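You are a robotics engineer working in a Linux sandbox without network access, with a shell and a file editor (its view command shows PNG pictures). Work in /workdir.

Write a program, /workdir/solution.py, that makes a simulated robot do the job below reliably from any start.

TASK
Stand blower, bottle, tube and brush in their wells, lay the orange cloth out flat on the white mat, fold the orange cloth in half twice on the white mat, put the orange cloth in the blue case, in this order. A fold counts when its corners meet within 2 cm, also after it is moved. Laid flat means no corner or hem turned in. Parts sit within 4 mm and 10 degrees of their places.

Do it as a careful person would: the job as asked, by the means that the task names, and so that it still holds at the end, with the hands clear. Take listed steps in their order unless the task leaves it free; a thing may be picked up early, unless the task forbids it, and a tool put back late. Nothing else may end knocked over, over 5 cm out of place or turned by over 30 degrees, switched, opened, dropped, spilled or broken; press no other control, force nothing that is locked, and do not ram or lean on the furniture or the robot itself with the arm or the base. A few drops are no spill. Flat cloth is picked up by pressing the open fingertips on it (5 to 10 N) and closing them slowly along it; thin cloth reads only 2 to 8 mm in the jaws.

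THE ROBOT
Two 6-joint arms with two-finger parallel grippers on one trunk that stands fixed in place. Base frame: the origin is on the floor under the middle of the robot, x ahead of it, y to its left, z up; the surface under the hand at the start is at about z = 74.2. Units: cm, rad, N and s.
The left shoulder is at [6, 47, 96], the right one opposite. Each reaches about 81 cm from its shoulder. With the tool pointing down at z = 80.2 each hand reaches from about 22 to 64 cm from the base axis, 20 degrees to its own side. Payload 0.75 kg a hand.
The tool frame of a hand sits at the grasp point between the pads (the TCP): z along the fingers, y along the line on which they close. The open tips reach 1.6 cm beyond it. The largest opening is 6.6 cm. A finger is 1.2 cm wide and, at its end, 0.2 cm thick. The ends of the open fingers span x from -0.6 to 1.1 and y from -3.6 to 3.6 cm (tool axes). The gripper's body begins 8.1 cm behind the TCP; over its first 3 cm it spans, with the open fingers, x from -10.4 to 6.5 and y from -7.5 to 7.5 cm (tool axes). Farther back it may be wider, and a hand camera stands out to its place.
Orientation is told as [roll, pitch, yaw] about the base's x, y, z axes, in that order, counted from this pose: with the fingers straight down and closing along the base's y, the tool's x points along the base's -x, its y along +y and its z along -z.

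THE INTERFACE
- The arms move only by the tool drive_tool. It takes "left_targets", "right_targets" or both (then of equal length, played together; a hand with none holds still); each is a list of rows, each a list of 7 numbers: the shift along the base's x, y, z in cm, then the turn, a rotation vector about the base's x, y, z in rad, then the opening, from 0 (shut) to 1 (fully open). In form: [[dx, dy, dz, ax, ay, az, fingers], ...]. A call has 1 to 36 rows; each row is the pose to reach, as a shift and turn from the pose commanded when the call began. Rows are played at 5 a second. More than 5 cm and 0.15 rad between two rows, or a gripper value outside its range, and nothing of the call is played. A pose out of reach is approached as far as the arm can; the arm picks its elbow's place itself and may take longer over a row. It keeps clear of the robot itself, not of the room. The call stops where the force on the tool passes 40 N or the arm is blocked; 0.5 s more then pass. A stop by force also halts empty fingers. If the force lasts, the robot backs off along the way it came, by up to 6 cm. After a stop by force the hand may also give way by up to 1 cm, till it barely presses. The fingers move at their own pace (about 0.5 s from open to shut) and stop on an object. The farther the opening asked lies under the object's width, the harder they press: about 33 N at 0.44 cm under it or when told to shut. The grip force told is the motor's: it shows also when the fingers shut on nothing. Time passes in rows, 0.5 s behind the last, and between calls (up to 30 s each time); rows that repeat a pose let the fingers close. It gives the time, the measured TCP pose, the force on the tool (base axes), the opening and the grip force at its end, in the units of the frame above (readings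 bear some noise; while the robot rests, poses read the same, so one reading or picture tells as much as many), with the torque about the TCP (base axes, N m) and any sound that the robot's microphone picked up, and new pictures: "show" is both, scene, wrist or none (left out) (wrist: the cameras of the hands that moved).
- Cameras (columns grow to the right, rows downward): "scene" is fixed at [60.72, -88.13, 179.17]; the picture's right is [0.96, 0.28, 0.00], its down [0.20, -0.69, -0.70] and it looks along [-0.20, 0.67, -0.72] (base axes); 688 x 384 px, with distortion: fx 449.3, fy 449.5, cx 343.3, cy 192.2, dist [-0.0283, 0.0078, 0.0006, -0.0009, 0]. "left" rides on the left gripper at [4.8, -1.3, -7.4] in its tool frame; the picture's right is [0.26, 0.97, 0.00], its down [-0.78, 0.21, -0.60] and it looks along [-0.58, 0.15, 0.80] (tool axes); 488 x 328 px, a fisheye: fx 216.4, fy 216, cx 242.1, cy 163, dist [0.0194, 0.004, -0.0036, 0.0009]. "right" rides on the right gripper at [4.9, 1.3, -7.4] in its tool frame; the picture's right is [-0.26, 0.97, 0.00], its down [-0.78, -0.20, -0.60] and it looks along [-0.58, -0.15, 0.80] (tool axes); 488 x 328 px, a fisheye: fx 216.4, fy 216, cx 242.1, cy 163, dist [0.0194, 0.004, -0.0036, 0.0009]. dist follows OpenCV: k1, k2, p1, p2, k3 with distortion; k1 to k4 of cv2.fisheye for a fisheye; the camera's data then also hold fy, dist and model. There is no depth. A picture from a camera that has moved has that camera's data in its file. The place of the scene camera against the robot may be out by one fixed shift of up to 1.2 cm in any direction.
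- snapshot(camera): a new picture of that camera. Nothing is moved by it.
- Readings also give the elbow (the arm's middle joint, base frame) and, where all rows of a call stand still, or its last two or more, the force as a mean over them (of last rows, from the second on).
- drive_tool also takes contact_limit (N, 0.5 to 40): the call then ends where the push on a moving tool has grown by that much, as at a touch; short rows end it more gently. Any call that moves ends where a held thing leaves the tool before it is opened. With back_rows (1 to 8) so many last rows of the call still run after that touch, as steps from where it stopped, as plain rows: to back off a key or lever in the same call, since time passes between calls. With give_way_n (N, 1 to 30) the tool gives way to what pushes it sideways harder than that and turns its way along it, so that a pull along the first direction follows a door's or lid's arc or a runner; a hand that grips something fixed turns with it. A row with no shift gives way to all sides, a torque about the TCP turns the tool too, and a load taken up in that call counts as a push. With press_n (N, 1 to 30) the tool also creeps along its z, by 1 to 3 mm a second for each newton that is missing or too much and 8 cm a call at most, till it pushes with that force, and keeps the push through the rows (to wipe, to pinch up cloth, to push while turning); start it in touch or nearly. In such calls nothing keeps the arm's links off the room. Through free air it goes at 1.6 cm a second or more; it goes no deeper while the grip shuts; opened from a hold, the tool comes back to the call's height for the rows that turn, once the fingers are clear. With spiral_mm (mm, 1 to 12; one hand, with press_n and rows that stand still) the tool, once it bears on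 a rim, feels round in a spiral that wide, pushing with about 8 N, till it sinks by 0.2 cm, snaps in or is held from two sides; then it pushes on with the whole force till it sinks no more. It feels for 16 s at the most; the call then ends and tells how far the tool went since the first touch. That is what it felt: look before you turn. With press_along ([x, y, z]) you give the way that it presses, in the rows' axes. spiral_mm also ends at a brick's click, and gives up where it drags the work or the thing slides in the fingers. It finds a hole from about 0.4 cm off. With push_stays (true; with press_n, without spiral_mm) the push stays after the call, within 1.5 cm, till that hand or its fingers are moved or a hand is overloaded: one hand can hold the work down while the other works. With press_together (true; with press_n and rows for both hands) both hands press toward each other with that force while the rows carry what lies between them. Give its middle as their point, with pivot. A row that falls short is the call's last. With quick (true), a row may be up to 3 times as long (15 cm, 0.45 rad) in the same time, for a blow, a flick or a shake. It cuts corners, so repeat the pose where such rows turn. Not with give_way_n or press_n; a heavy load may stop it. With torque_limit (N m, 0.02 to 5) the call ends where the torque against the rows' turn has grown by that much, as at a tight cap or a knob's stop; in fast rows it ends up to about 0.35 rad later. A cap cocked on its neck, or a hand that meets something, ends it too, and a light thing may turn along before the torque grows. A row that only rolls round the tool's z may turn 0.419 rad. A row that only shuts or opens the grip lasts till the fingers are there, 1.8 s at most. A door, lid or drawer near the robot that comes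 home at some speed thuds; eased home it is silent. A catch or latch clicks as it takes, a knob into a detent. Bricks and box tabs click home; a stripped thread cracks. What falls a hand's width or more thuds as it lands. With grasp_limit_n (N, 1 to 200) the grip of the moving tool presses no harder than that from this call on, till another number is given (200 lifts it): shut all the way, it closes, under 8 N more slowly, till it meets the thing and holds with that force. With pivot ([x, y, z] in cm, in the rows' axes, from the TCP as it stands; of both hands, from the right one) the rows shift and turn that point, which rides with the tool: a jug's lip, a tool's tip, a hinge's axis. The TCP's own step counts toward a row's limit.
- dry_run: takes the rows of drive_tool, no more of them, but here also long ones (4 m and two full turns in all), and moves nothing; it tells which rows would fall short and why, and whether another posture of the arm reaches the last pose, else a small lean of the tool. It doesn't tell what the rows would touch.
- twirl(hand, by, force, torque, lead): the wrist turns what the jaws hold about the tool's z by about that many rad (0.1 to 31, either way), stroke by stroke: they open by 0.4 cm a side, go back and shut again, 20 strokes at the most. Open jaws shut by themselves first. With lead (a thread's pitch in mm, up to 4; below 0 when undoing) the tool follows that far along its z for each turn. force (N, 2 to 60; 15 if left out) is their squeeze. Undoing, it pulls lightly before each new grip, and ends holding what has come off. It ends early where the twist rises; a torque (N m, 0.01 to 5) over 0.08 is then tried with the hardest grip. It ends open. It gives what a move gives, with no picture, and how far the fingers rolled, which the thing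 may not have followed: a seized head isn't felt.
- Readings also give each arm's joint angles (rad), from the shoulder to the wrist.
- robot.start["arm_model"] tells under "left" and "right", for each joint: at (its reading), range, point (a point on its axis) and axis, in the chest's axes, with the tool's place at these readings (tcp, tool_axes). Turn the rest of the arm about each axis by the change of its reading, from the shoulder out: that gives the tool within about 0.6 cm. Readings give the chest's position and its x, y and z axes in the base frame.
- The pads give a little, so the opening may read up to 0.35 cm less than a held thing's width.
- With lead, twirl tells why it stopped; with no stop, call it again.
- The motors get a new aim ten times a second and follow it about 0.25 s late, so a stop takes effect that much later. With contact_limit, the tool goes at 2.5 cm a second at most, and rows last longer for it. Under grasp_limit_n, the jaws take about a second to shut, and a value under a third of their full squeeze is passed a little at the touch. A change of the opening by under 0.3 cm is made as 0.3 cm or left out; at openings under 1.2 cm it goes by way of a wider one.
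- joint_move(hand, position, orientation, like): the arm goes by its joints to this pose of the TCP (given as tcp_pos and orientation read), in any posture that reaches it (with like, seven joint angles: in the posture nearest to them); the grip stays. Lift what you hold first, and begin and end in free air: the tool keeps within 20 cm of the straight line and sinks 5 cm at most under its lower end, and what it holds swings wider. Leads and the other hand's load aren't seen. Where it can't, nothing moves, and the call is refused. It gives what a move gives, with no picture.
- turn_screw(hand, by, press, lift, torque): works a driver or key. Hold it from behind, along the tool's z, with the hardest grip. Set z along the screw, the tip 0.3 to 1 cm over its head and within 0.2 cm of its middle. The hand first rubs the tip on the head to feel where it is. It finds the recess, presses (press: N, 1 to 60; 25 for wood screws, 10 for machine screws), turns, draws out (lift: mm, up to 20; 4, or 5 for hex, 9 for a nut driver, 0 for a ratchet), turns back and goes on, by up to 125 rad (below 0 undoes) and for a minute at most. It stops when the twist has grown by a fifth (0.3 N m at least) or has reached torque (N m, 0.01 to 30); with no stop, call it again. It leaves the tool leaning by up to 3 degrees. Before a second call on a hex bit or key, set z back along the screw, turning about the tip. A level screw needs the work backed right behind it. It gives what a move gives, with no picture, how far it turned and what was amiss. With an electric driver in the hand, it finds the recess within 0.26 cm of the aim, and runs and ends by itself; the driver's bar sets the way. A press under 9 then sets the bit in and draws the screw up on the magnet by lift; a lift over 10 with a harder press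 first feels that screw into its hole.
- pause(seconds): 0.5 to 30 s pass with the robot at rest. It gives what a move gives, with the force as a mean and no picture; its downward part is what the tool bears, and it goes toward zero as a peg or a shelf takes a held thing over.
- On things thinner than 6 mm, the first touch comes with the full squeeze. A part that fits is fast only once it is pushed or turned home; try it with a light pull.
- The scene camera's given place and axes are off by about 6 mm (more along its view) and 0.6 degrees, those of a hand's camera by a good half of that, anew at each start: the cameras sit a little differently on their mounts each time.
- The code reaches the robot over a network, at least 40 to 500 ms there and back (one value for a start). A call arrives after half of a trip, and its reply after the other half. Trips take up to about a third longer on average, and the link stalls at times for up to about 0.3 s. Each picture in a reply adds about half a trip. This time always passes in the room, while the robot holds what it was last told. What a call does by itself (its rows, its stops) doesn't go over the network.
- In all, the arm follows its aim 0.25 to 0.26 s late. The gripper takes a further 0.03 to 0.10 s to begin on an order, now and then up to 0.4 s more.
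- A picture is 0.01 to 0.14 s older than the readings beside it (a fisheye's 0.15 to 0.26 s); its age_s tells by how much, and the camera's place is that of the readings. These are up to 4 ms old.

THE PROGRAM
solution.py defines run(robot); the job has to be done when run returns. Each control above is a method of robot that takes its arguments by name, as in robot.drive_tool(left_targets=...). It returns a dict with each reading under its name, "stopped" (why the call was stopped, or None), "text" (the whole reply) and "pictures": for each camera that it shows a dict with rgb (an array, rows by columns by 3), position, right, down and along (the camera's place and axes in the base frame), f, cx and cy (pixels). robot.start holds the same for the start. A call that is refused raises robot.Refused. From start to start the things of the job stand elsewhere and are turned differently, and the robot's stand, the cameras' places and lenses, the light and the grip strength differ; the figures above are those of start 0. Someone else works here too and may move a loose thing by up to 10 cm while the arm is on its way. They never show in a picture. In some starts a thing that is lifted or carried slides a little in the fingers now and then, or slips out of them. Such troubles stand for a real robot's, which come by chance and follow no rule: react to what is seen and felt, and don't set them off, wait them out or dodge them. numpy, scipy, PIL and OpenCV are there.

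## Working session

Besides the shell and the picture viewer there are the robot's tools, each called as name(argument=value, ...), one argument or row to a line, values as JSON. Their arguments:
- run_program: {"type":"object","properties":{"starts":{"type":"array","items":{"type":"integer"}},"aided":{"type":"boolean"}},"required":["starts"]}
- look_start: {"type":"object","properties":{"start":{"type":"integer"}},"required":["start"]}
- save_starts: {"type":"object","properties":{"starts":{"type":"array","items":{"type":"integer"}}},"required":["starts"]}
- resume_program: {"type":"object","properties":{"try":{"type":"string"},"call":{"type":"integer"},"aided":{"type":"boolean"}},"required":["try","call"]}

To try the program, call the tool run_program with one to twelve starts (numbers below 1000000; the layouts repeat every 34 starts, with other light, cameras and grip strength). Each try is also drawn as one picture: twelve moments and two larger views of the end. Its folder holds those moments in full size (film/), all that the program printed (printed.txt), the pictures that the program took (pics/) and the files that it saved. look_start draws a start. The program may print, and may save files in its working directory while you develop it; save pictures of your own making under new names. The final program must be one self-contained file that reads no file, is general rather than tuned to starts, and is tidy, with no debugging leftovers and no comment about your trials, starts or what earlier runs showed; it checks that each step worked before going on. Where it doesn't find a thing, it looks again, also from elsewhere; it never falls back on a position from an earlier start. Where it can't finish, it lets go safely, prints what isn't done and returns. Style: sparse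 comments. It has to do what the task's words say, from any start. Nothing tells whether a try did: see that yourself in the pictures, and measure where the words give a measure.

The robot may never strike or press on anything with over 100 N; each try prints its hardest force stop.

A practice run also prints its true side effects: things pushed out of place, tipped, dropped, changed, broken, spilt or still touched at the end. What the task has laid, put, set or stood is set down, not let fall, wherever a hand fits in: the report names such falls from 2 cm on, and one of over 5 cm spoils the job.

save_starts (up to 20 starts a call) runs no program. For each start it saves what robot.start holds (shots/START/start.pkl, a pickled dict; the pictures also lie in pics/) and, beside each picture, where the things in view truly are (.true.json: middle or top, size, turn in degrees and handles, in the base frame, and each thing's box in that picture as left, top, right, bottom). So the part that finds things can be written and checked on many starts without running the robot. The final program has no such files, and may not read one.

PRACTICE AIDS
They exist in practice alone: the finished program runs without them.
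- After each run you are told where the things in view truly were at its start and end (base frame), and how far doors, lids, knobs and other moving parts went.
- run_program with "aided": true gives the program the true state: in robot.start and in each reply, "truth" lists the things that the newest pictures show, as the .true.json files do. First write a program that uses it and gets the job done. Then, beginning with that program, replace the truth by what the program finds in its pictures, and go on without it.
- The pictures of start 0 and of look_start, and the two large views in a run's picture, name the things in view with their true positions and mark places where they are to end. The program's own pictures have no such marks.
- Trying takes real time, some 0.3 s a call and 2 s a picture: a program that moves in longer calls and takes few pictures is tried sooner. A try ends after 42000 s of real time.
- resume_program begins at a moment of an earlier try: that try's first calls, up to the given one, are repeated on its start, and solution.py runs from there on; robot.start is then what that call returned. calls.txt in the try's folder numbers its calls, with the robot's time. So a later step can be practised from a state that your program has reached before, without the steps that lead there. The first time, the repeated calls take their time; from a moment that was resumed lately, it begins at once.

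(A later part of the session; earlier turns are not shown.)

View /workdir/v/a.png

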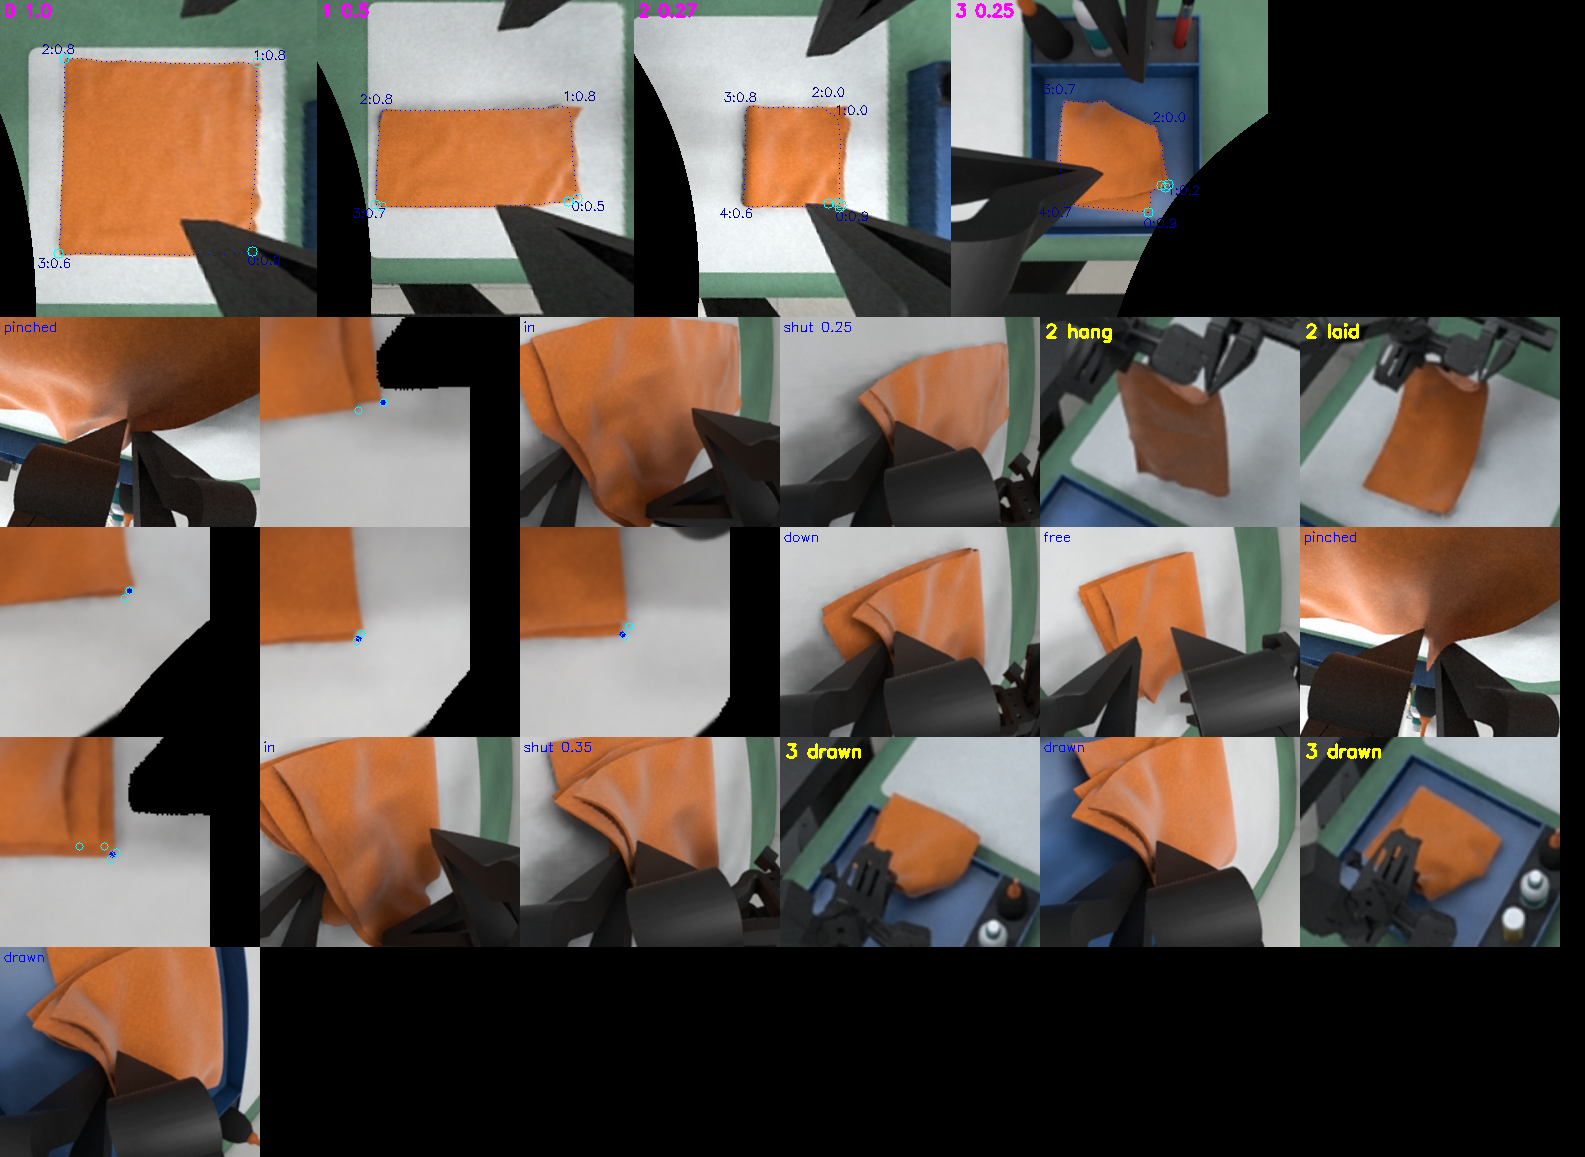

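```bash
cd /workdir && cat > t12.py <<'EOF'
from lib import *
import sys
S=load(f'runs/{sys.argv[1]}/shots'); ims=[]
for i in map(int,sys.argv[2:]):
    v=S[i]; im=cv2.resize((255*(v.rgb[:300,20:400]/255.)**.7).astype(np.uint8),None,fx=2,fy=2,interpolation=cv2.INTER_CUBIC); cv2.putText(im,f'{i} {v.t}',(5,20),0,.6,(0,0,255),2); ims.append(im)
print([(i,v.t) for i,v in enumerate(S)])
sheet(ims,'v/a.png',2)
EOF
python3 t12.py 099_start3 15 16 17 18
```

```text
[(0, 666.5), (1, 666.5), (2, 669.2), (3, 669.2), (4, 701.8), (5, 701.8), (6, 709.2), (7, 717.3), (8, 724.1), (9, 732.7), (10, 739.5), (11, 739.5), (12, 751.1), (13, 755.1), (14, 757.6), (15, 759.8), (16, 771.2), (17, 776.2), (18, 776.2), (19, 782.7), (20, 791.2), (21, 798.0), (22, 806.6), (23, 812.7), (24, 829.8), (25, 832.3), (26, 841.9), (27, 846.5)]
```

View /workdir/v/a.png

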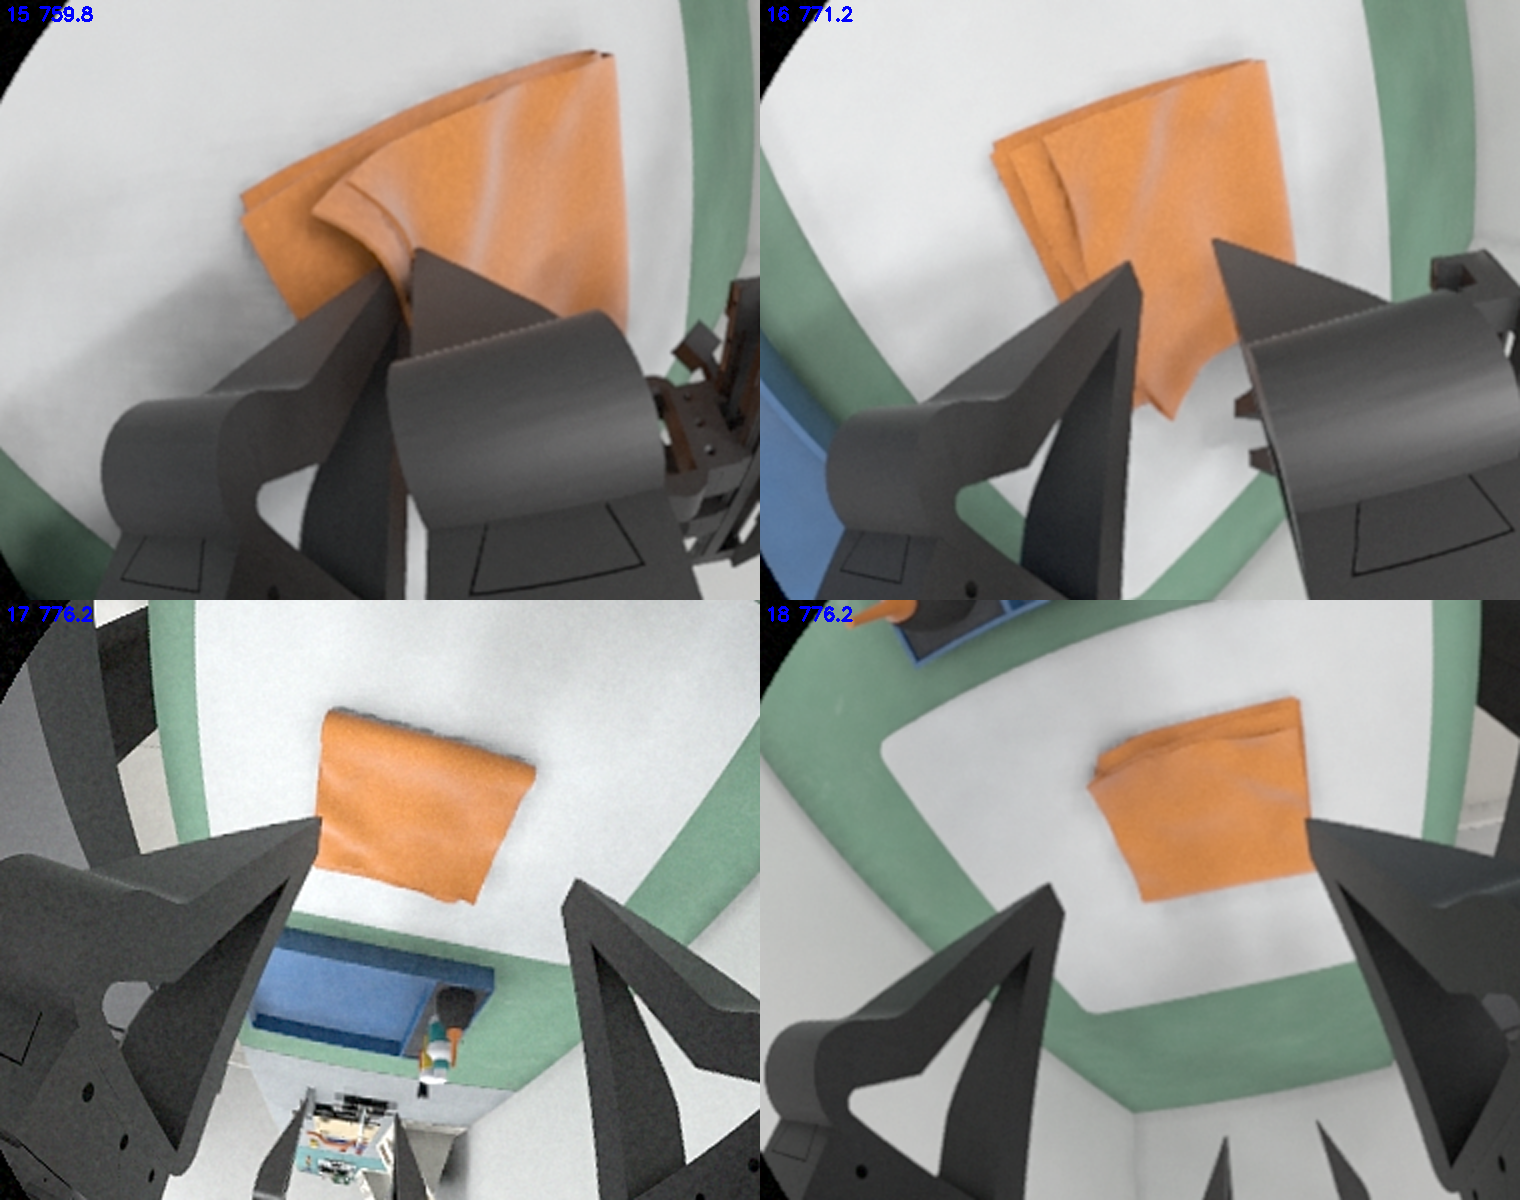

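```bash
cd /workdir && python3 t12.py 099_start3 21 22 23 9 >/dev/null
```

```text
(no output)
```

View /workdir/v/a.png

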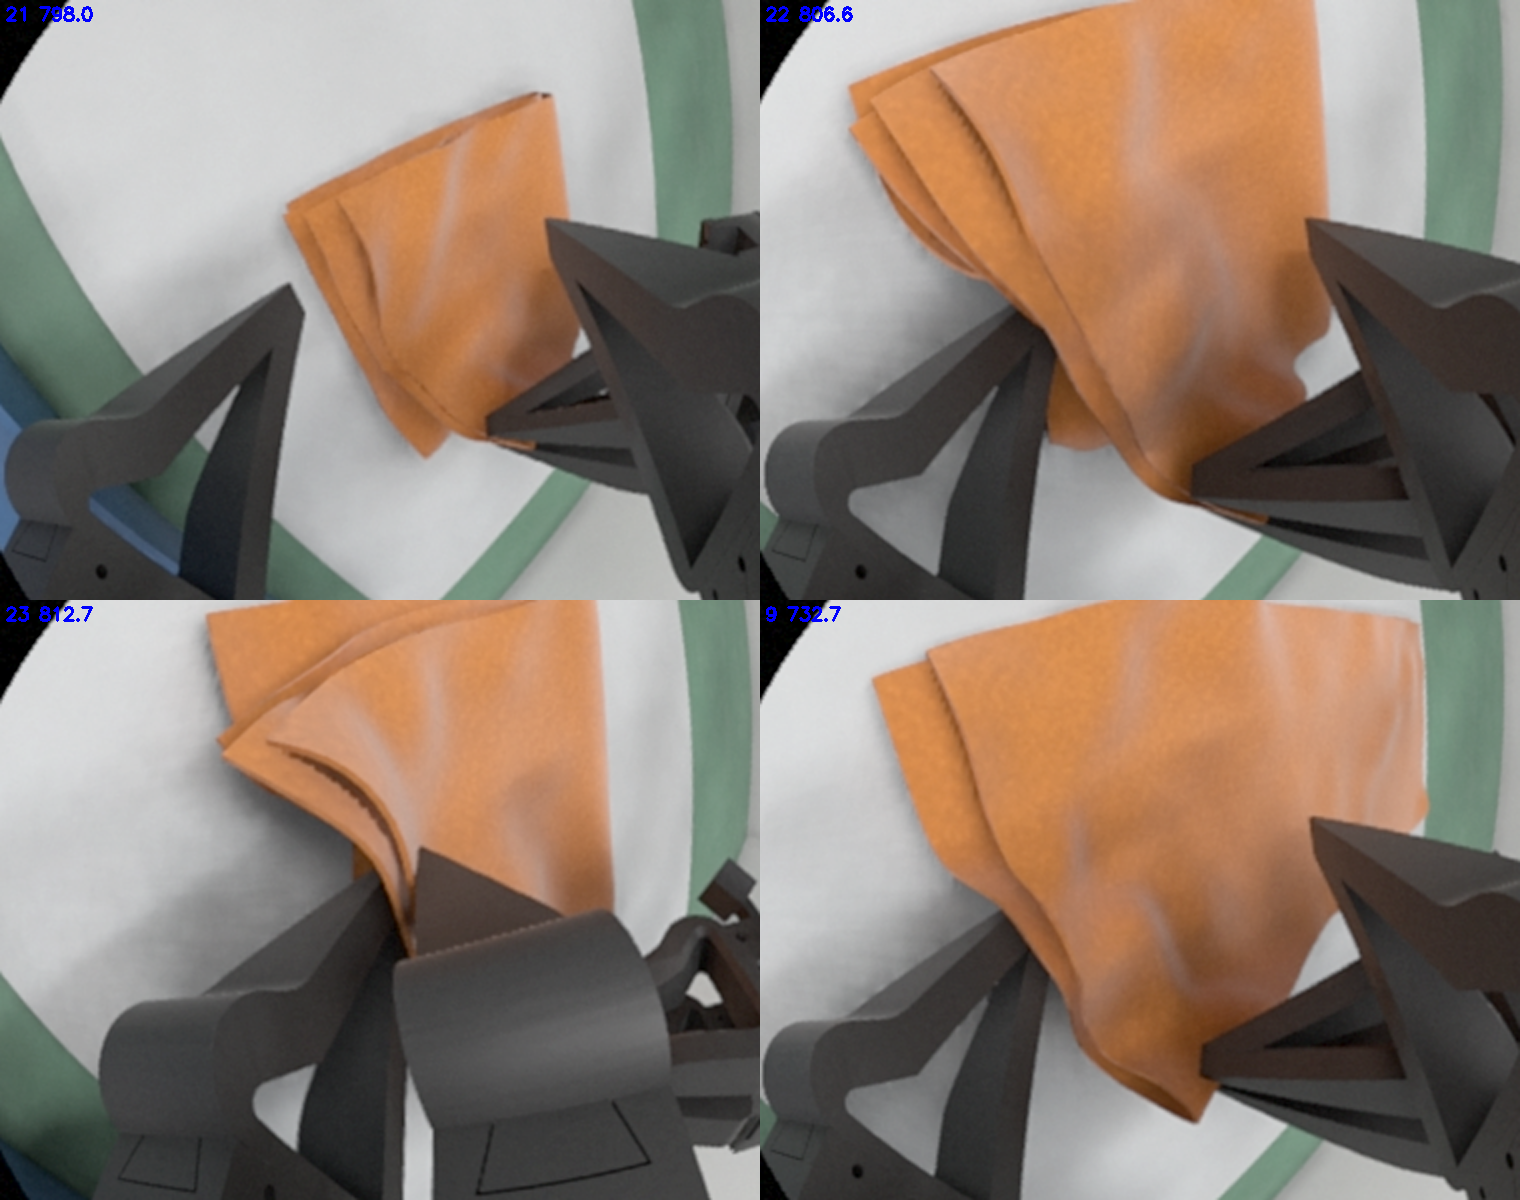

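```bash
cd /workdir && python3 - <<'EOF'
s=open('src/g_fold.py').read()
a=s.index("    def stow(self, outline)")
s=s[:a]+'''    def stow(self, outline):
        """The quarter is hung by the fold that holds all its layers, and laid down in the case as it lay before."""
        arm, way = self.right, -self.case.R[:, 0]
        _, _, far_left, near_left = outline.quad()
        outward = np.cross(UP, unit(far_left - near_left))
        inner = (far_left + near_left) / 2 - V.get("f", 4.3) * outward
        grips = [Grip(inner + 2.9 * out, bearing(out), 5.8, -2.9 * out, slope=-0.03) for out in map(heading, bearing(outward) + np.arange(0, 0.7, 0.1))]
        if not (grip := next((grip for grip in grips if self.can_take(arm, grip)), None)):
            raise OutOfReach("the folded cloth is out of reach")
        self.hover({arm: grip})
        self.pinch({arm: grip}, press=5, squeeze=200, thickness=0.25)
        tell(self, "pinch"); wide(self, "stow", arm); log(grip.closing - bearing(outward), grip.pose[1][:, 2])  #D
        R = grip.pose[1]
        self.go(arm, *[(arm.pose[0] - back * outward + z * UP, R) for back, z in ((1, 7), (5, 16))], step=1.2, rest=3)
        tell(self, "raised"); snap(self, "raised", arm)  #D
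        rough = Case.guess(self.scene(), self.mat)
        log("  case off", rough and rough.place - self.case.place)  #D
        if rough and norm(rough.centre - self.case.centre) > 2:
            self.place_case(rough)
        self.cloth_at = self.case.point(0, 0, Case.FLOOR)
        R = rot(UP * (bearing(way) - bearing(outward))) @ R
        for places in (((6, 17), (8, 14.5)), ((6.5, 11.5), (3, 9), (-3, 4), (-6, 1.4))):
            self.go(arm, *[(self.case.point(x, 0, Case.FLOOR + z) - R @ TIP, R) for x, z in places], step=1.2, rest=4)
            tell(self, "over"); snap(self, "over", arm)  #D
        self.fingers({arm: 0.3}, grasp_limit_n=200)
        self.go(arm, *[(arm.pose[0] + 2.5 * way + z * UP, R) for z in (2.5, 9)], step=1)
        tell(self, "STOWED")  #D
'''
s=s.replace("self.take_edge(edge, 2.4, 1.7, is_held)","self.take_edge(edge, 2.4, 1.3, is_held)")
open('src/g_fold.py','w').write(s)
s=open('dev.py').read()
s=s.replace("""'top',truth(c,'cloth')['top_z'])
def corner_note""","""'top',truth(c,'cloth')['top_z'],(b:=truth(c,'blower')) and b['centre'][:2])
def corner_note""")
open('dev.py','w').write(s)
EOF
echo '[{},{},{}]' > queue.json; ./build.sh e54.py
```

```text
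(no output)
```

resume_program(
  try="045_start3",
  call=388,
  aided=true,
)

```text
start 3: the program ran to its end; ended at 837 s after 96 calls; force stops 0; side effects: none; picture: runs/100_start3/film.png
truly, at the start (base frame, cm): black air blower middle [65.7, 27.0, 79.4], turned -166.0 degrees; white spray bottle middle [56.9, 35.1, 79.1], turned 154.0 degrees; yellow swab tube middle [44.6, 55.5, 78.2], turned 93.0 degrees; red keyboard brush middle [54.5, 29.1, 78.6], turned -87.0 degrees; orange cloth middle [31.4, 35.8, 75.7], its own corners [[27.6, 35.3, 74.1], [34.2, 29.2, 74.1], [34.2, 30.2, 76.7], [34.9, 48.3, 74.2]], 24% lying open; white mat top [43.5, 6.0, 74.2], turned -90.0 degrees; blue case top [37.0, -27.5, 74.4], turned -90.0 degrees; blue case middle [40.2, -27.5, 75.5], turned -90.0 degrees
truly, at the end (base frame, cm): black air blower middle [51.3, -20.0, 79.8], turned 76.0 degrees; white spray bottle middle [51.5, -26.3, 79.5], turned 95.0 degrees; yellow swab tube middle [51.3, -31.7, 78.6], turned 29.0 degrees; red keyboard brush middle [51.4, -36.7, 79.0], turned -136.0 degrees; orange cloth middle [36.1, -27.4, 74.9], its own corners [[44.1, -32.2, 74.8], [44.5, -34.0, 74.9], [44.4, -34.3, 74.5], [42.5, -32.0, 75.1]], 27% lying open; white mat top [43.5, 6.0, 74.2], turned -90.0 degrees; blue case top [36.7, -28.0, 74.4], turned -90.0 degrees; blue case middle [40.0, -28.0, 75.5], turned -90.0 degrees
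```

```bash
cd /workdir && python3 both.py | cut -c1-200 | grep -v "pinched mid"
```

```text
runs/100_start3
SEEN 0 VARIANT {}
SEEN 0 666.5 area 852 True (1.0, 75.1) 0:0.92*3 1:0.66*0 2:0.78*1 3:0.62*2
  down [ 0.13 -0.04  0.42 74.37 12.2 ] [ 0.21  0.38 -0.56 74.36  8.6 ]
  down [ 0.05 -0.16  0.2  74.37  7.3 ] [ 0.   -0.03  0.12 74.31  5.6 ]
  closing None [(0.25, 14.7), (0.23, 16.1)]
SEEN 1 704.3 area 433 True (0.51, 75.8) 0:0.69*0 1:0.79 2:0.87 3:0.73*1
  half     0:(-10.7 -12.2 0.1) 1:(-11.4 17.5 0.1) 2:(-11.9 17.9 0.5) 3:(-10.9 -11.5 0.1) max 30.1 [6.6, 6.6] R (-2.7 -12.4 24.3) L (-2.5 18.7 24.1) top 75.8 [51.3, -19.9]
  down [ 0.29 -0.16 -1.67 74.92  6.4 ]
  closing None [(0.4, 11.7)]
  pinched  0:(-9.6 -12.9 0.1) 1:(-11.6 16.7 0.1) 2:(-12.0 17.0 0.5) 3:(-9.8 -12.2 0.2) max 30.0 [0.4, 6.6] R (-12.7 -44.4 26.7) L (1.8 -10.1 0.7) top 76.1 [51.3, -19.9]
  corner [ -9.56 -12.74]
  in       0:(-9.7 -12.6 1.0) 1:(-11.6 16.7 0.1) 2:(-12.0 17.0 0.5) 3:(-10.0 -11.9 0.8) max 29.7 [0.25, 6.6] R (-4.7 -7.3 2.8) L (0.4 -9.2 4.1) top 79.5 [51.3, -19.9]
  shut     0:(-10.6 -12.3 2.7) 1:(-11.2 16.6 0.1) 2:(-11.6 16.9 0.5) 3:(-10.8 -12.1 2.5) max 29.3 [0.25, 0.25] R (-8.5 -10.5 1.7) L (1.6 -10.7 3.1) top 78.3 [51.3, -19.9]
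  held [2.53 2.79] [ 2.4  -0.48 -1.64  2.21 -0.48 -1.93]
  hang     0:(-10.8 -18.5 32.3) 1:(-8.5 -17.5 3.0) 2:(-9.4 -15.6 2.9) 3:(-10.9 -18.3 31.9) max 29.6 [0.25, 0.25] R (-8.5 -17.3 30.7) L (2.1 -17.3 30.8) top 106.7 [51.3, -19.9]
  laid     0:(-10.6 3.7 15.0) 1:(-8.1 -12.2 0.8) 2:(-9.2 -11.2 0.1) 3:(-10.8 3.8 14.7) max 21.5 [0.25, 0.25] R (-8.2 5.0 13.7) L (2.1 5.1 13.8) top 89.6 [51.3, -19.9]
  corner [ -8.37 -11.94]
  corner [ -8.76 -11.56]
  corner [ -9.   -11.24]
  down     0:(-8.4 -10.5 2.3) 1:(-8.2 -12.1 0.4) 2:(-9.2 -11.2 0.1) 3:(-8.6 -10.2 2.0) max 2.5 [0.25, 0.25] R (-6.1 -8.8 1.3) L (4.4 -8.6 1.2) top 76.8 [51.3, -19.9]
  free     0:(-8.1 -11.5 0.4) 1:(-8.3 -12.2 0.1) 2:(-9.2 -11.2 0.1) 3:(-8.3 -10.9 0.6) max 1.4 [0.25, 2.0] R (-5.8 -11.3 8.4) L (4.6 -8.8 0.9) top 76.1 [51.3, -20.0]
  FOLDED   0:(-8.6 -11.5 0.4) 1:(-8.7 -12.1 0.1) 2:(-9.6 -11.1 0.1) 3:(-8.7 -10.8 0.6) max 1.4 [3.7, 2.0] R (-5.8 -11.3 8.4) L (6.0 -8.8 5.5) top 76.3 [51.3, -20.0]
SEEN 2 778.5 area 226 True (0.27, 76.3) 0:0.15*1 1:0.25 2:0.73 3:0.68
   sides [15.44 14.55 15.13 15.22] [0.92 0.9  0.33 0.28] 0.27 pairs [0.68 1.35 1.07 0.73 1.12 1.39] own [[34.9, -5.5, 74.6], [34.8, -6.1, 74.3], [33.9, -5.1, 74.3], [34.8, -4.8, 74.8]] open 0.27 top 7
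  down [ 0.03  0.29 -1.59 74.95  6.1 ]
  closing None [(0.3, 32.9)]
  pinch    0:(-6.9 -12.1 0.3) 1:(-6.9 -12.7 0.1) 2:(-8.0 -11.8 0.1) 3:(-7.0 -11.2 0.6) max 1.6 [6.4, 0.3] R (-2.3 0.1 0.8) L (-12.7 32.2 26.5) top 76.8 [51.3, -20.0]
0.2 [ 0.66  0.14 -0.74]
  raised   0:(-8.2 -7.5 3.6) 1:(-9.5 -6.7 2.6) 2:(-9.0 -4.6 2.1) 3:(-7.8 -7.7 5.5) max 4.8 [6.4, 0.28] R (-2.1 -5.9 15.9) L (-12.7 32.2 26.5) top 91.9 [51.3, -20.0]
  case off [-0.25 -0.58 -0.  ]
  over     0:(3.3 -39.0 2.0) 1:(2.1 -39.7 0.7) 2:(0.0 -39.1 0.4) 3:(3.1 -39.0 4.3) max 5.0 [6.4, 0.28] R (1.4 -33.5 14.7) L (-12.7 32.2 26.5) top 90.6 [51.3, -20.0]
  over     0:(0.5 -38.2 0.6) 1:(0.9 -40.0 0.6) 2:(0.8 -40.3 0.3) 3:(-1.2 -38.0 0.9) max 3.1 [6.4, 0.28] R (-12.5 -33.6 1.8) L (-12.7 32.2 26.5) top 77.5 [51.3, -20.0]
  STOWED   0:(0.6 -38.2 0.6) 1:(1.0 -40.0 0.7) 2:(0.9 -40.3 0.3) 3:(-1.0 -38.0 0.9) max 3.0 [6.4, 2.02] R (-15.0 -33.7 11.0) L (-12.7 32.2 26.5) top 77.0 [51.3, -20.0]
SEEN 3 837.2 area 235 True (0.27, 77.0) 0:0.89 1:0.80*2 2:0.00 3:0.00 4:0.92
   sides [14.5  17.05 15.66 14.67] [0.31 0.74 1.84 0.21] 0.46 pairs [1.85 0.51 3.04 1.64 2.14 2.84] own [[44.1, -32.2, 74.8], [44.5, -34.0, 74.9], [44.4, -34.3, 74.5], [42.5, -32.0, 75.1]] open 0.27 t
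```

View /workdir/v/a.png

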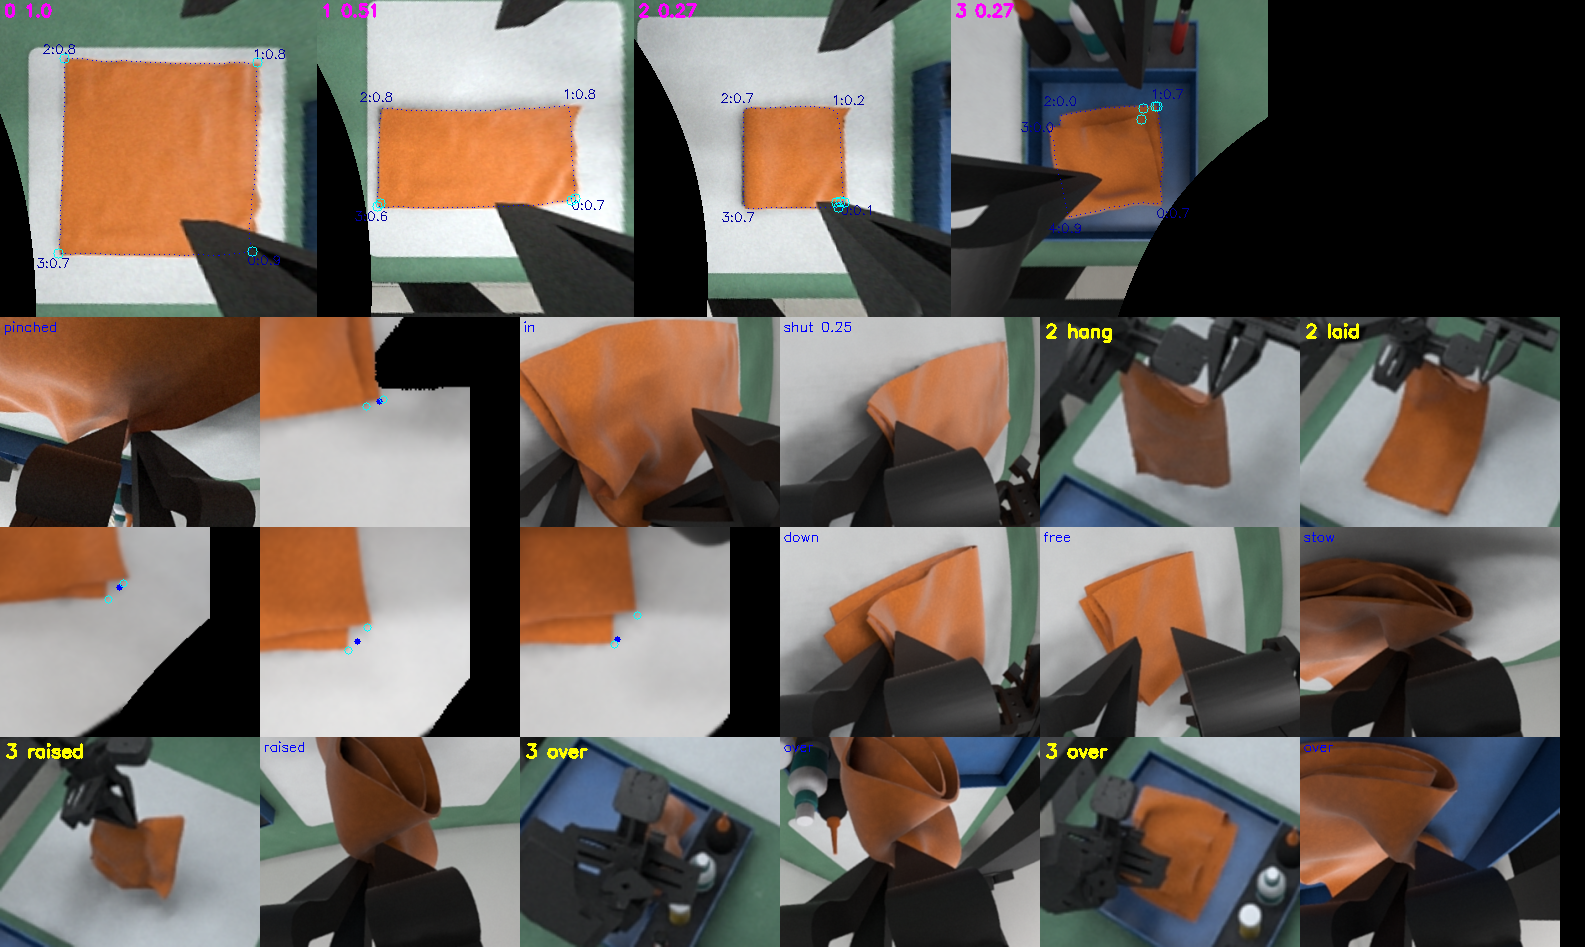

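```bash
cd /workdir; ls; wc -l src/*.py; cat build.sh; cat queue.json
```

```text
both.py
brief.sh
build.sh
cal1.pkl
cal1.py
cal13.pkl
cal2.py
cam0.py
chain.py
cloth.py
dev.py
e1.py
e10.py
e11.py
e12.py
e13.py
e14.py
e15.py
e16.py
e17.py
e18.py
e19.py
e2.py
e20.py
e21.py
e22.py
e23.py
e24.py
e25.py
e26.py
e27.py
e28.py
e29.py
e3.py
e30.py
e31.py
e32.py
e33.py
e34.py
e35.py
e36.py
e37.py
e38.py
e39.py
e4.py
e40.py
e41.py
e42.py
e43.py
e44.py
e45.py
e46.py
e47.py
e48.py
e49.py
e5.py
e50.py
e51.py
e52.py
e53.py
e54.py
e6.py
e7.py
e8.py
e9.py
full.py
kin0.py
lib.py
many.py
multi.py
notes.py
pics
queue.json
runs
shots
show.sh
solution.py
src
src_bak1
src_bak2
src_bak3
src_bak4
src_bak5
src_bak6
src_bak7
src_bak8
src_bak9
start0
t.py
t10.py
t11.py
t12.py
t2.py
t3.py
t4.py
t5.py
t6.py
t7.py
t8.py
t9.py
v
   654 src/a_core.py
    90 src/b_survey.py
   217 src/c_things.py
   487 src/d_items.py
   129 src/e_outline.py
   413 src/f_cloth.py
   191 src/g_fold.py
    65 src/h_job.py
    15 src/z_run.py
  2261 total
#!/bin/bash
# usage: build.sh [experiment.py]
cd /workdir
if [ -n "$1" ]; then cat src/[a-y]_*.py dev.py "$1" > solution.py; else cat src/[a-z]_*.py | grep -v "#D$" > solution.py; fi
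cat src/[a-y]_*.py dev.py > lib.py
python3 -c "import ast;ast.parse(open('solution.py').read())"
[{}, {}]
```

```bash
cd /workdir; cat src/g_fold.py
```

```text
# ---------------------------------------------------------------- folding the cloth and putting it away

SCOOP = 0.8  # the right hand's lean while its lower finger is under the cloth


def on_lower_finger(point, R, opening):
    return point - R @ (TIP - [0, opening / 2, 0]), R


class Edge:
    """The right edge of the folded cloth, from the loose corners to the closed one, with the left hand's grip there."""

    def __init__(self, outline):
        self.loose, self.closed = outline.quad()[:2]
        self.along = unit(self.closed - self.loose)
        self.inward = np.cross(UP, self.along)
        self.grip = self.pinched = None

    def grips(self, flap):
        """The inner finger holds the layers down while the outer one rolls the fold up against it."""
        width = flap + 1.3
        for skew in (0, 0.15, 0.3, 0.45):
            out = heading(bearing(self.along) + skew)
            point = self.closed - flap * self.along + 1.5 * self.inward + width / 2 * out
            yield Grip(point, bearing(out), width, -width / 2 * out, 0.7 * np.cross(out, UP), -0.03)

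    def under(self, along, inward, z, roll=0.0, opening=FULL_OPEN):
        point = self.loose + along * self.along + inward * self.inward + z * UP
        return on_lower_finger(point, attitude(bearing(self.inward), SCOOP, roll - np.pi / 2), opening)


class Folder(Spreader):
    def first_fold(self, outline):
        """The cloth is hung from its middle line and laid down, which lines the halves up by itself."""
        near_right, far_right, far_left, near_left = outline.quad()
        middles = (near_left + far_left) / 2, (near_right + far_right) / 2
        across, way = unit(middles[0] - middles[1]), self.mat.R[:, 0]
        grips = {arm: Grip(middle - 2 * arm.side * across, bearing(across) - arm.side * np.pi / 2, 4.0) for arm, middle in zip(self.arms, middles)}
        if not all(self.can_take(arm, grip) for arm, grip in grips.items()):
            raise OutOfReach("the cloth's sides are out of reach")
        self.hover(grips)
        self.pinch(grips)
        self.cloth_at = self.mat.point(self.hem_line() + 7.3, 3.3)
        first, end = (self.left.tip + self.right.tip) / 2, self.cloth_at + 6 * way
        offsets = {arm: 0.98 * at_height(arm.tip - first, 0.0) for arm in grips}
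        turn = wrap(bearing(way) + np.pi / 2 - bearing(across))

        def along(*places, **options):
            self.draw({arm: [(at_height(point, MAT_Z + z) + rot(UP * share * turn) @ offsets[arm], grip.closing + share * turn)
                             for point, z, share in places] for arm, grip in grips.items()}, step=1.5, **options)

        along((first, 17, 0), (end - 20 * way, 17, 1), rest=4)
        along(*[(end - back * way, z, 1) for back, z in ((18.4, 14), (14, 11), (4, 4), (0, 1.1))])
        self.release(dict.fromkeys(grips, 4 * way))

    def hem_line(self):
        """Where on the mat the hems are to lie: within the left hand's reach, and with room for the right one beside the wells."""
        return np.clip(32 - self.mat.centre[0], -18, -10.5)

    def corner_near(self, point, outward, half):
        """The outermost point of the cloth on the mat near this place, as the right hand sees it."""
        view, grid = self.look(self.right), Grid(point, half, 0.08)
        cloth = grid.xy[ndimage.binary_opening(warmth(grid.draw(view, view.colours(), MAT_Z + 0.15)) > WARM, iterations=2)]
        if len(cloth) < 100:
            raise Lost("the cloth's corner is not in sight")
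        reach = cloth @ outward[:2]
        corner = at_height(cloth[reach > reach.max() - 0.3].mean(0), MAT_Z) + 0.3 * outward
        corner_note(self, view, grid, corner)  #D
        return corner

    def held_corner(self):
        """How far the corners stand out beside the right hand's fingertips, and lie back from them."""
        view = self.look(self.right)
        p, R = view.tool
        in_jaws = view.placed((view.p - p - R @ TIP) @ R[:, [2, 0, 1]], R[:, [2, 0, 1]].T @ view.R)
        column, row = in_jaws.project(np.zeros(3))
        rows, columns = np.nonzero(ndimage.binary_opening(warmth(view.colours()) > WARM))
        near = (rows > row - 28) & (rows < row + 45) & (columns > column - 110)
        outermost = near & (columns < np.min(columns[near], initial=999) + 4)
        if not outermost.any():
            return np.zeros(2)
        ahead, beside, _ = in_jaws.on_plane([columns[outermost].mean() - 2, rows[outermost].mean()], -0.27)
        return np.array([beside, -ahead])

    def slip_out(self, back, rise=0.0):
        """The right hand opens with its lower finger at rest, and draws that out from under the cloth."""
        arm = self.right
        tip, R = arm.tip, arm.pose[1]
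        self.follow({arm: [on_lower_finger(tip - 0.2 * gap * UP, R, gap) for gap in (0.7, 1.4, 2.0)]}, {arm: 2 / FULL_OPEN}, grasp_limit_n=200)
        self.go(arm, *[(arm.pose[0] + 3.2 * back + z * UP, R) for z in (rise, 7)], step=1)

    def take_edge(self, edge, flap, inset, is_held):
        """The left hand lifts the closed corner; the right one goes under all layers there, runs along the edge and shuts."""
        left, right = self.arms
        edge.grip = next((grip for grip in edge.grips(flap) if self.can_take(left, grip)), None)
        entry = [edge.under(9, 0, 1, 0.8), edge.under(6.5, 2, 0.3), edge.under(inset, 2, 0.3)]
        if not edge.grip or min(hand_gap(pose, FULL_OPEN, np.r_[self.obstacles(), self.case.spheres()]) for pose in entry) < -1:
            raise OutOfReach("the cloth's edge is out of reach")
        self.hover({left: edge.grip})
        self.pinch({left: edge.grip}, press=5, squeeze=200)
        edge.pinched, (p, R) = left.tip, left.pose
        tell(self, "pinched"); wide(self, "pinched", left)  #D
        for lift in (4.5, 6, 3.5):
            self.go(left, (p + lift * (UP - 0.2 * edge.along), R), step=1)
            self.go(right, edge.under(2, -6, 12), edge.under(2, -2, 4), grip=1.0, rest=3)
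            edge.loose = self.corner_near(edge.loose + edge.along, -unit(edge.along + edge.inward), 5)
            gate = (left.tip - edge.loose) @ edge.along - 1
            self.go(right, edge.under(gate, -1.5, 3, 0.8))
            self.go(right, edge.under(gate, 0, 1, 0.8), edge.under(gate, 2.5, 0.3, 0.8), edge.under(gate - 2.5, 2.3, 0.3), step=0.8)
            tell(self, "in"); wide(self, "in", right)  #D
            self.go(left, (p + 2 * UP + 0.5 * edge.along, R), step=1)
            self.go(right, edge.under(inset, 2, 0.3), step=0.6)
            self.follow({right: [edge.under(inset, 2, 1.5 - 1.2 * share, 0, share * FULL_OPEN) for share in np.linspace(1, 0, 9)[1:]]},
                        {right: 0.0}, rest=4, grasp_limit_n=200)
            tell(self, "shut"); wide(self, f"shut {right.opening}", right)  #D
            if left.opening > 0.07 and is_held():
                return
            self.slip_out(-edge.inward)
        self.go(left, (p + 0.5 * UP, R), step=1)
        self.unpinch({left: edge.grip})
        raise Lost("not all layers came between the fingers")

    def second_fold(self, outline):
        """The half is hung by its right end; the other end is laid down, and the held one brought back on to it."""
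        left, right = self.arms
        edge, (u, v), held = Edge(outline), self.mat.R.T[:2], np.zeros(2)

        def is_held():
            held[:] = self.held_corner()
            log("  held", held, held_truly(self))  #D
            return right.opening > 0.07 and 0.9 < held[0] < 3.2 and 1.2 < held[1] < 3.8

        def carry(*places, **options):
            """Places are the right fingertips' point and how far both hands are turned up with the hanging cloth."""
            closing = edge.grip.closing - bearing(edge.along) + self.mat.yaw
            self.move({left: [left.hand(point + span * u, closing, (0.7 + up) * heading(closing - np.pi / 2)) for point, up in places],
                       right: [right.hand(point, bearing(v), (SCOOP - up) * v) for point, up in places]}, rest=3, **options)
            if min(left.opening, right.opening) < 0.04:
                raise Lost("the cloth has slipped")

        self.take_edge(edge, 2.4, 1.3, is_held)
        span = (edge.pinched - right.tip) @ edge.along + 0.3
        start = self.mat.point(self.hem_line() + 3, max(-17, -12 - self.mat.centre[1]))
        self.cloth_at = start + 5 * u + 13 * v
        carry((at_height(right.tip, MAT_Z + 7), 0.2), (start + 31 * UP, 0.4), step=1.5)
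        tell(self, "hang"); snap(self, "hang")  #D
        carry(*[(start + way * v + z * UP, 0.4) for way, z in ((1.6, 28), (6, 25), (16, 18), (22, 13.5))], step=1.5)
        tell(self, "laid"); snap(self, "laid")  #D
        goal = start + 6 * v - 3 * u
        for short, z, up in ((6, 8, 0.2), (2, 4, 0), (0, 1.3, 0)):
            goal = self.corner_near(goal, -unit(u + v), 4 + short / 2)
            carry((goal + (held[0] + 0.4) * u + (0.85 * held[1] + 0.2 + short) * v + z * UP, up), step=1)
        tell(self, "down"); wide(self, "down", right)  #D
        self.land([left], 3)
        self.slip_out(-v)
        tell(self, "free")  #D
        self.unpinch({left: edge.grip})
        tell(self, "FOLDED"); wide(self, "free", right)  #D

    def in_case(self, outline):
        return np.abs(self.case.local(outline.points)[:, :2]).max() < Case.HALF

    def stow(self, outline):
        """The quarter is hung by the fold that holds all its layers, and laid down in the case as it lay before."""
        arm, way = self.right, -self.case.R[:, 0]
        _, _, far_left, near_left = outline.quad()
        outward = np.cross(UP, unit(far_left - near_left))
        inner = (far_left + near_left) / 2 - V.get("f", 4.3) * outward
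        grips = [Grip(inner + 2.9 * out, bearing(out), 5.8, -2.9 * out, slope=-0.03) for out in map(heading, bearing(outward) + np.arange(0, 0.7, 0.1))]
        if not (grip := next((grip for grip in grips if self.can_take(arm, grip)), None)):
            raise OutOfReach("the folded cloth is out of reach")
        self.hover({arm: grip})
        self.pinch({arm: grip}, press=5, squeeze=200, thickness=0.25)
        tell(self, "pinch"); wide(self, "stow", arm); log(grip.closing - bearing(outward), grip.pose[1][:, 2])  #D
        R = grip.pose[1]
        self.go(arm, *[(arm.pose[0] - back * outward + z * UP, R) for back, z in ((1, 7), (5, 16))], step=1.2, rest=3)
        tell(self, "raised"); snap(self, "raised", arm)  #D
        rough = Case.guess(self.scene(), self.mat)
        log("  case off", rough and rough.place - self.case.place)  #D
        if rough and norm(rough.centre - self.case.centre) > 2:
            self.place_case(rough)
        self.cloth_at = self.case.point(0, 0, Case.FLOOR)
        R = rot(UP * (bearing(way) - bearing(outward))) @ R
        for places in (((6, 17), (8, 14.5)), ((6.5, 11.5), (3, 9), (-3, 4), (-6, 1.4))):
            self.go(arm, *[(self.case.point(x, 0, Case.FLOOR + z) - R @ TIP, R) for x, z in places], step=1.2, rest=4)
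            tell(self, "over"); snap(self, "over", arm)  #D
        self.fingers({arm: 0.3}, grasp_limit_n=200)
        self.go(arm, *[(arm.pose[0] + 2.5 * way + z * UP, R) for z in (2.5, 9)], step=1)
        tell(self, "STOWED")  #D
```

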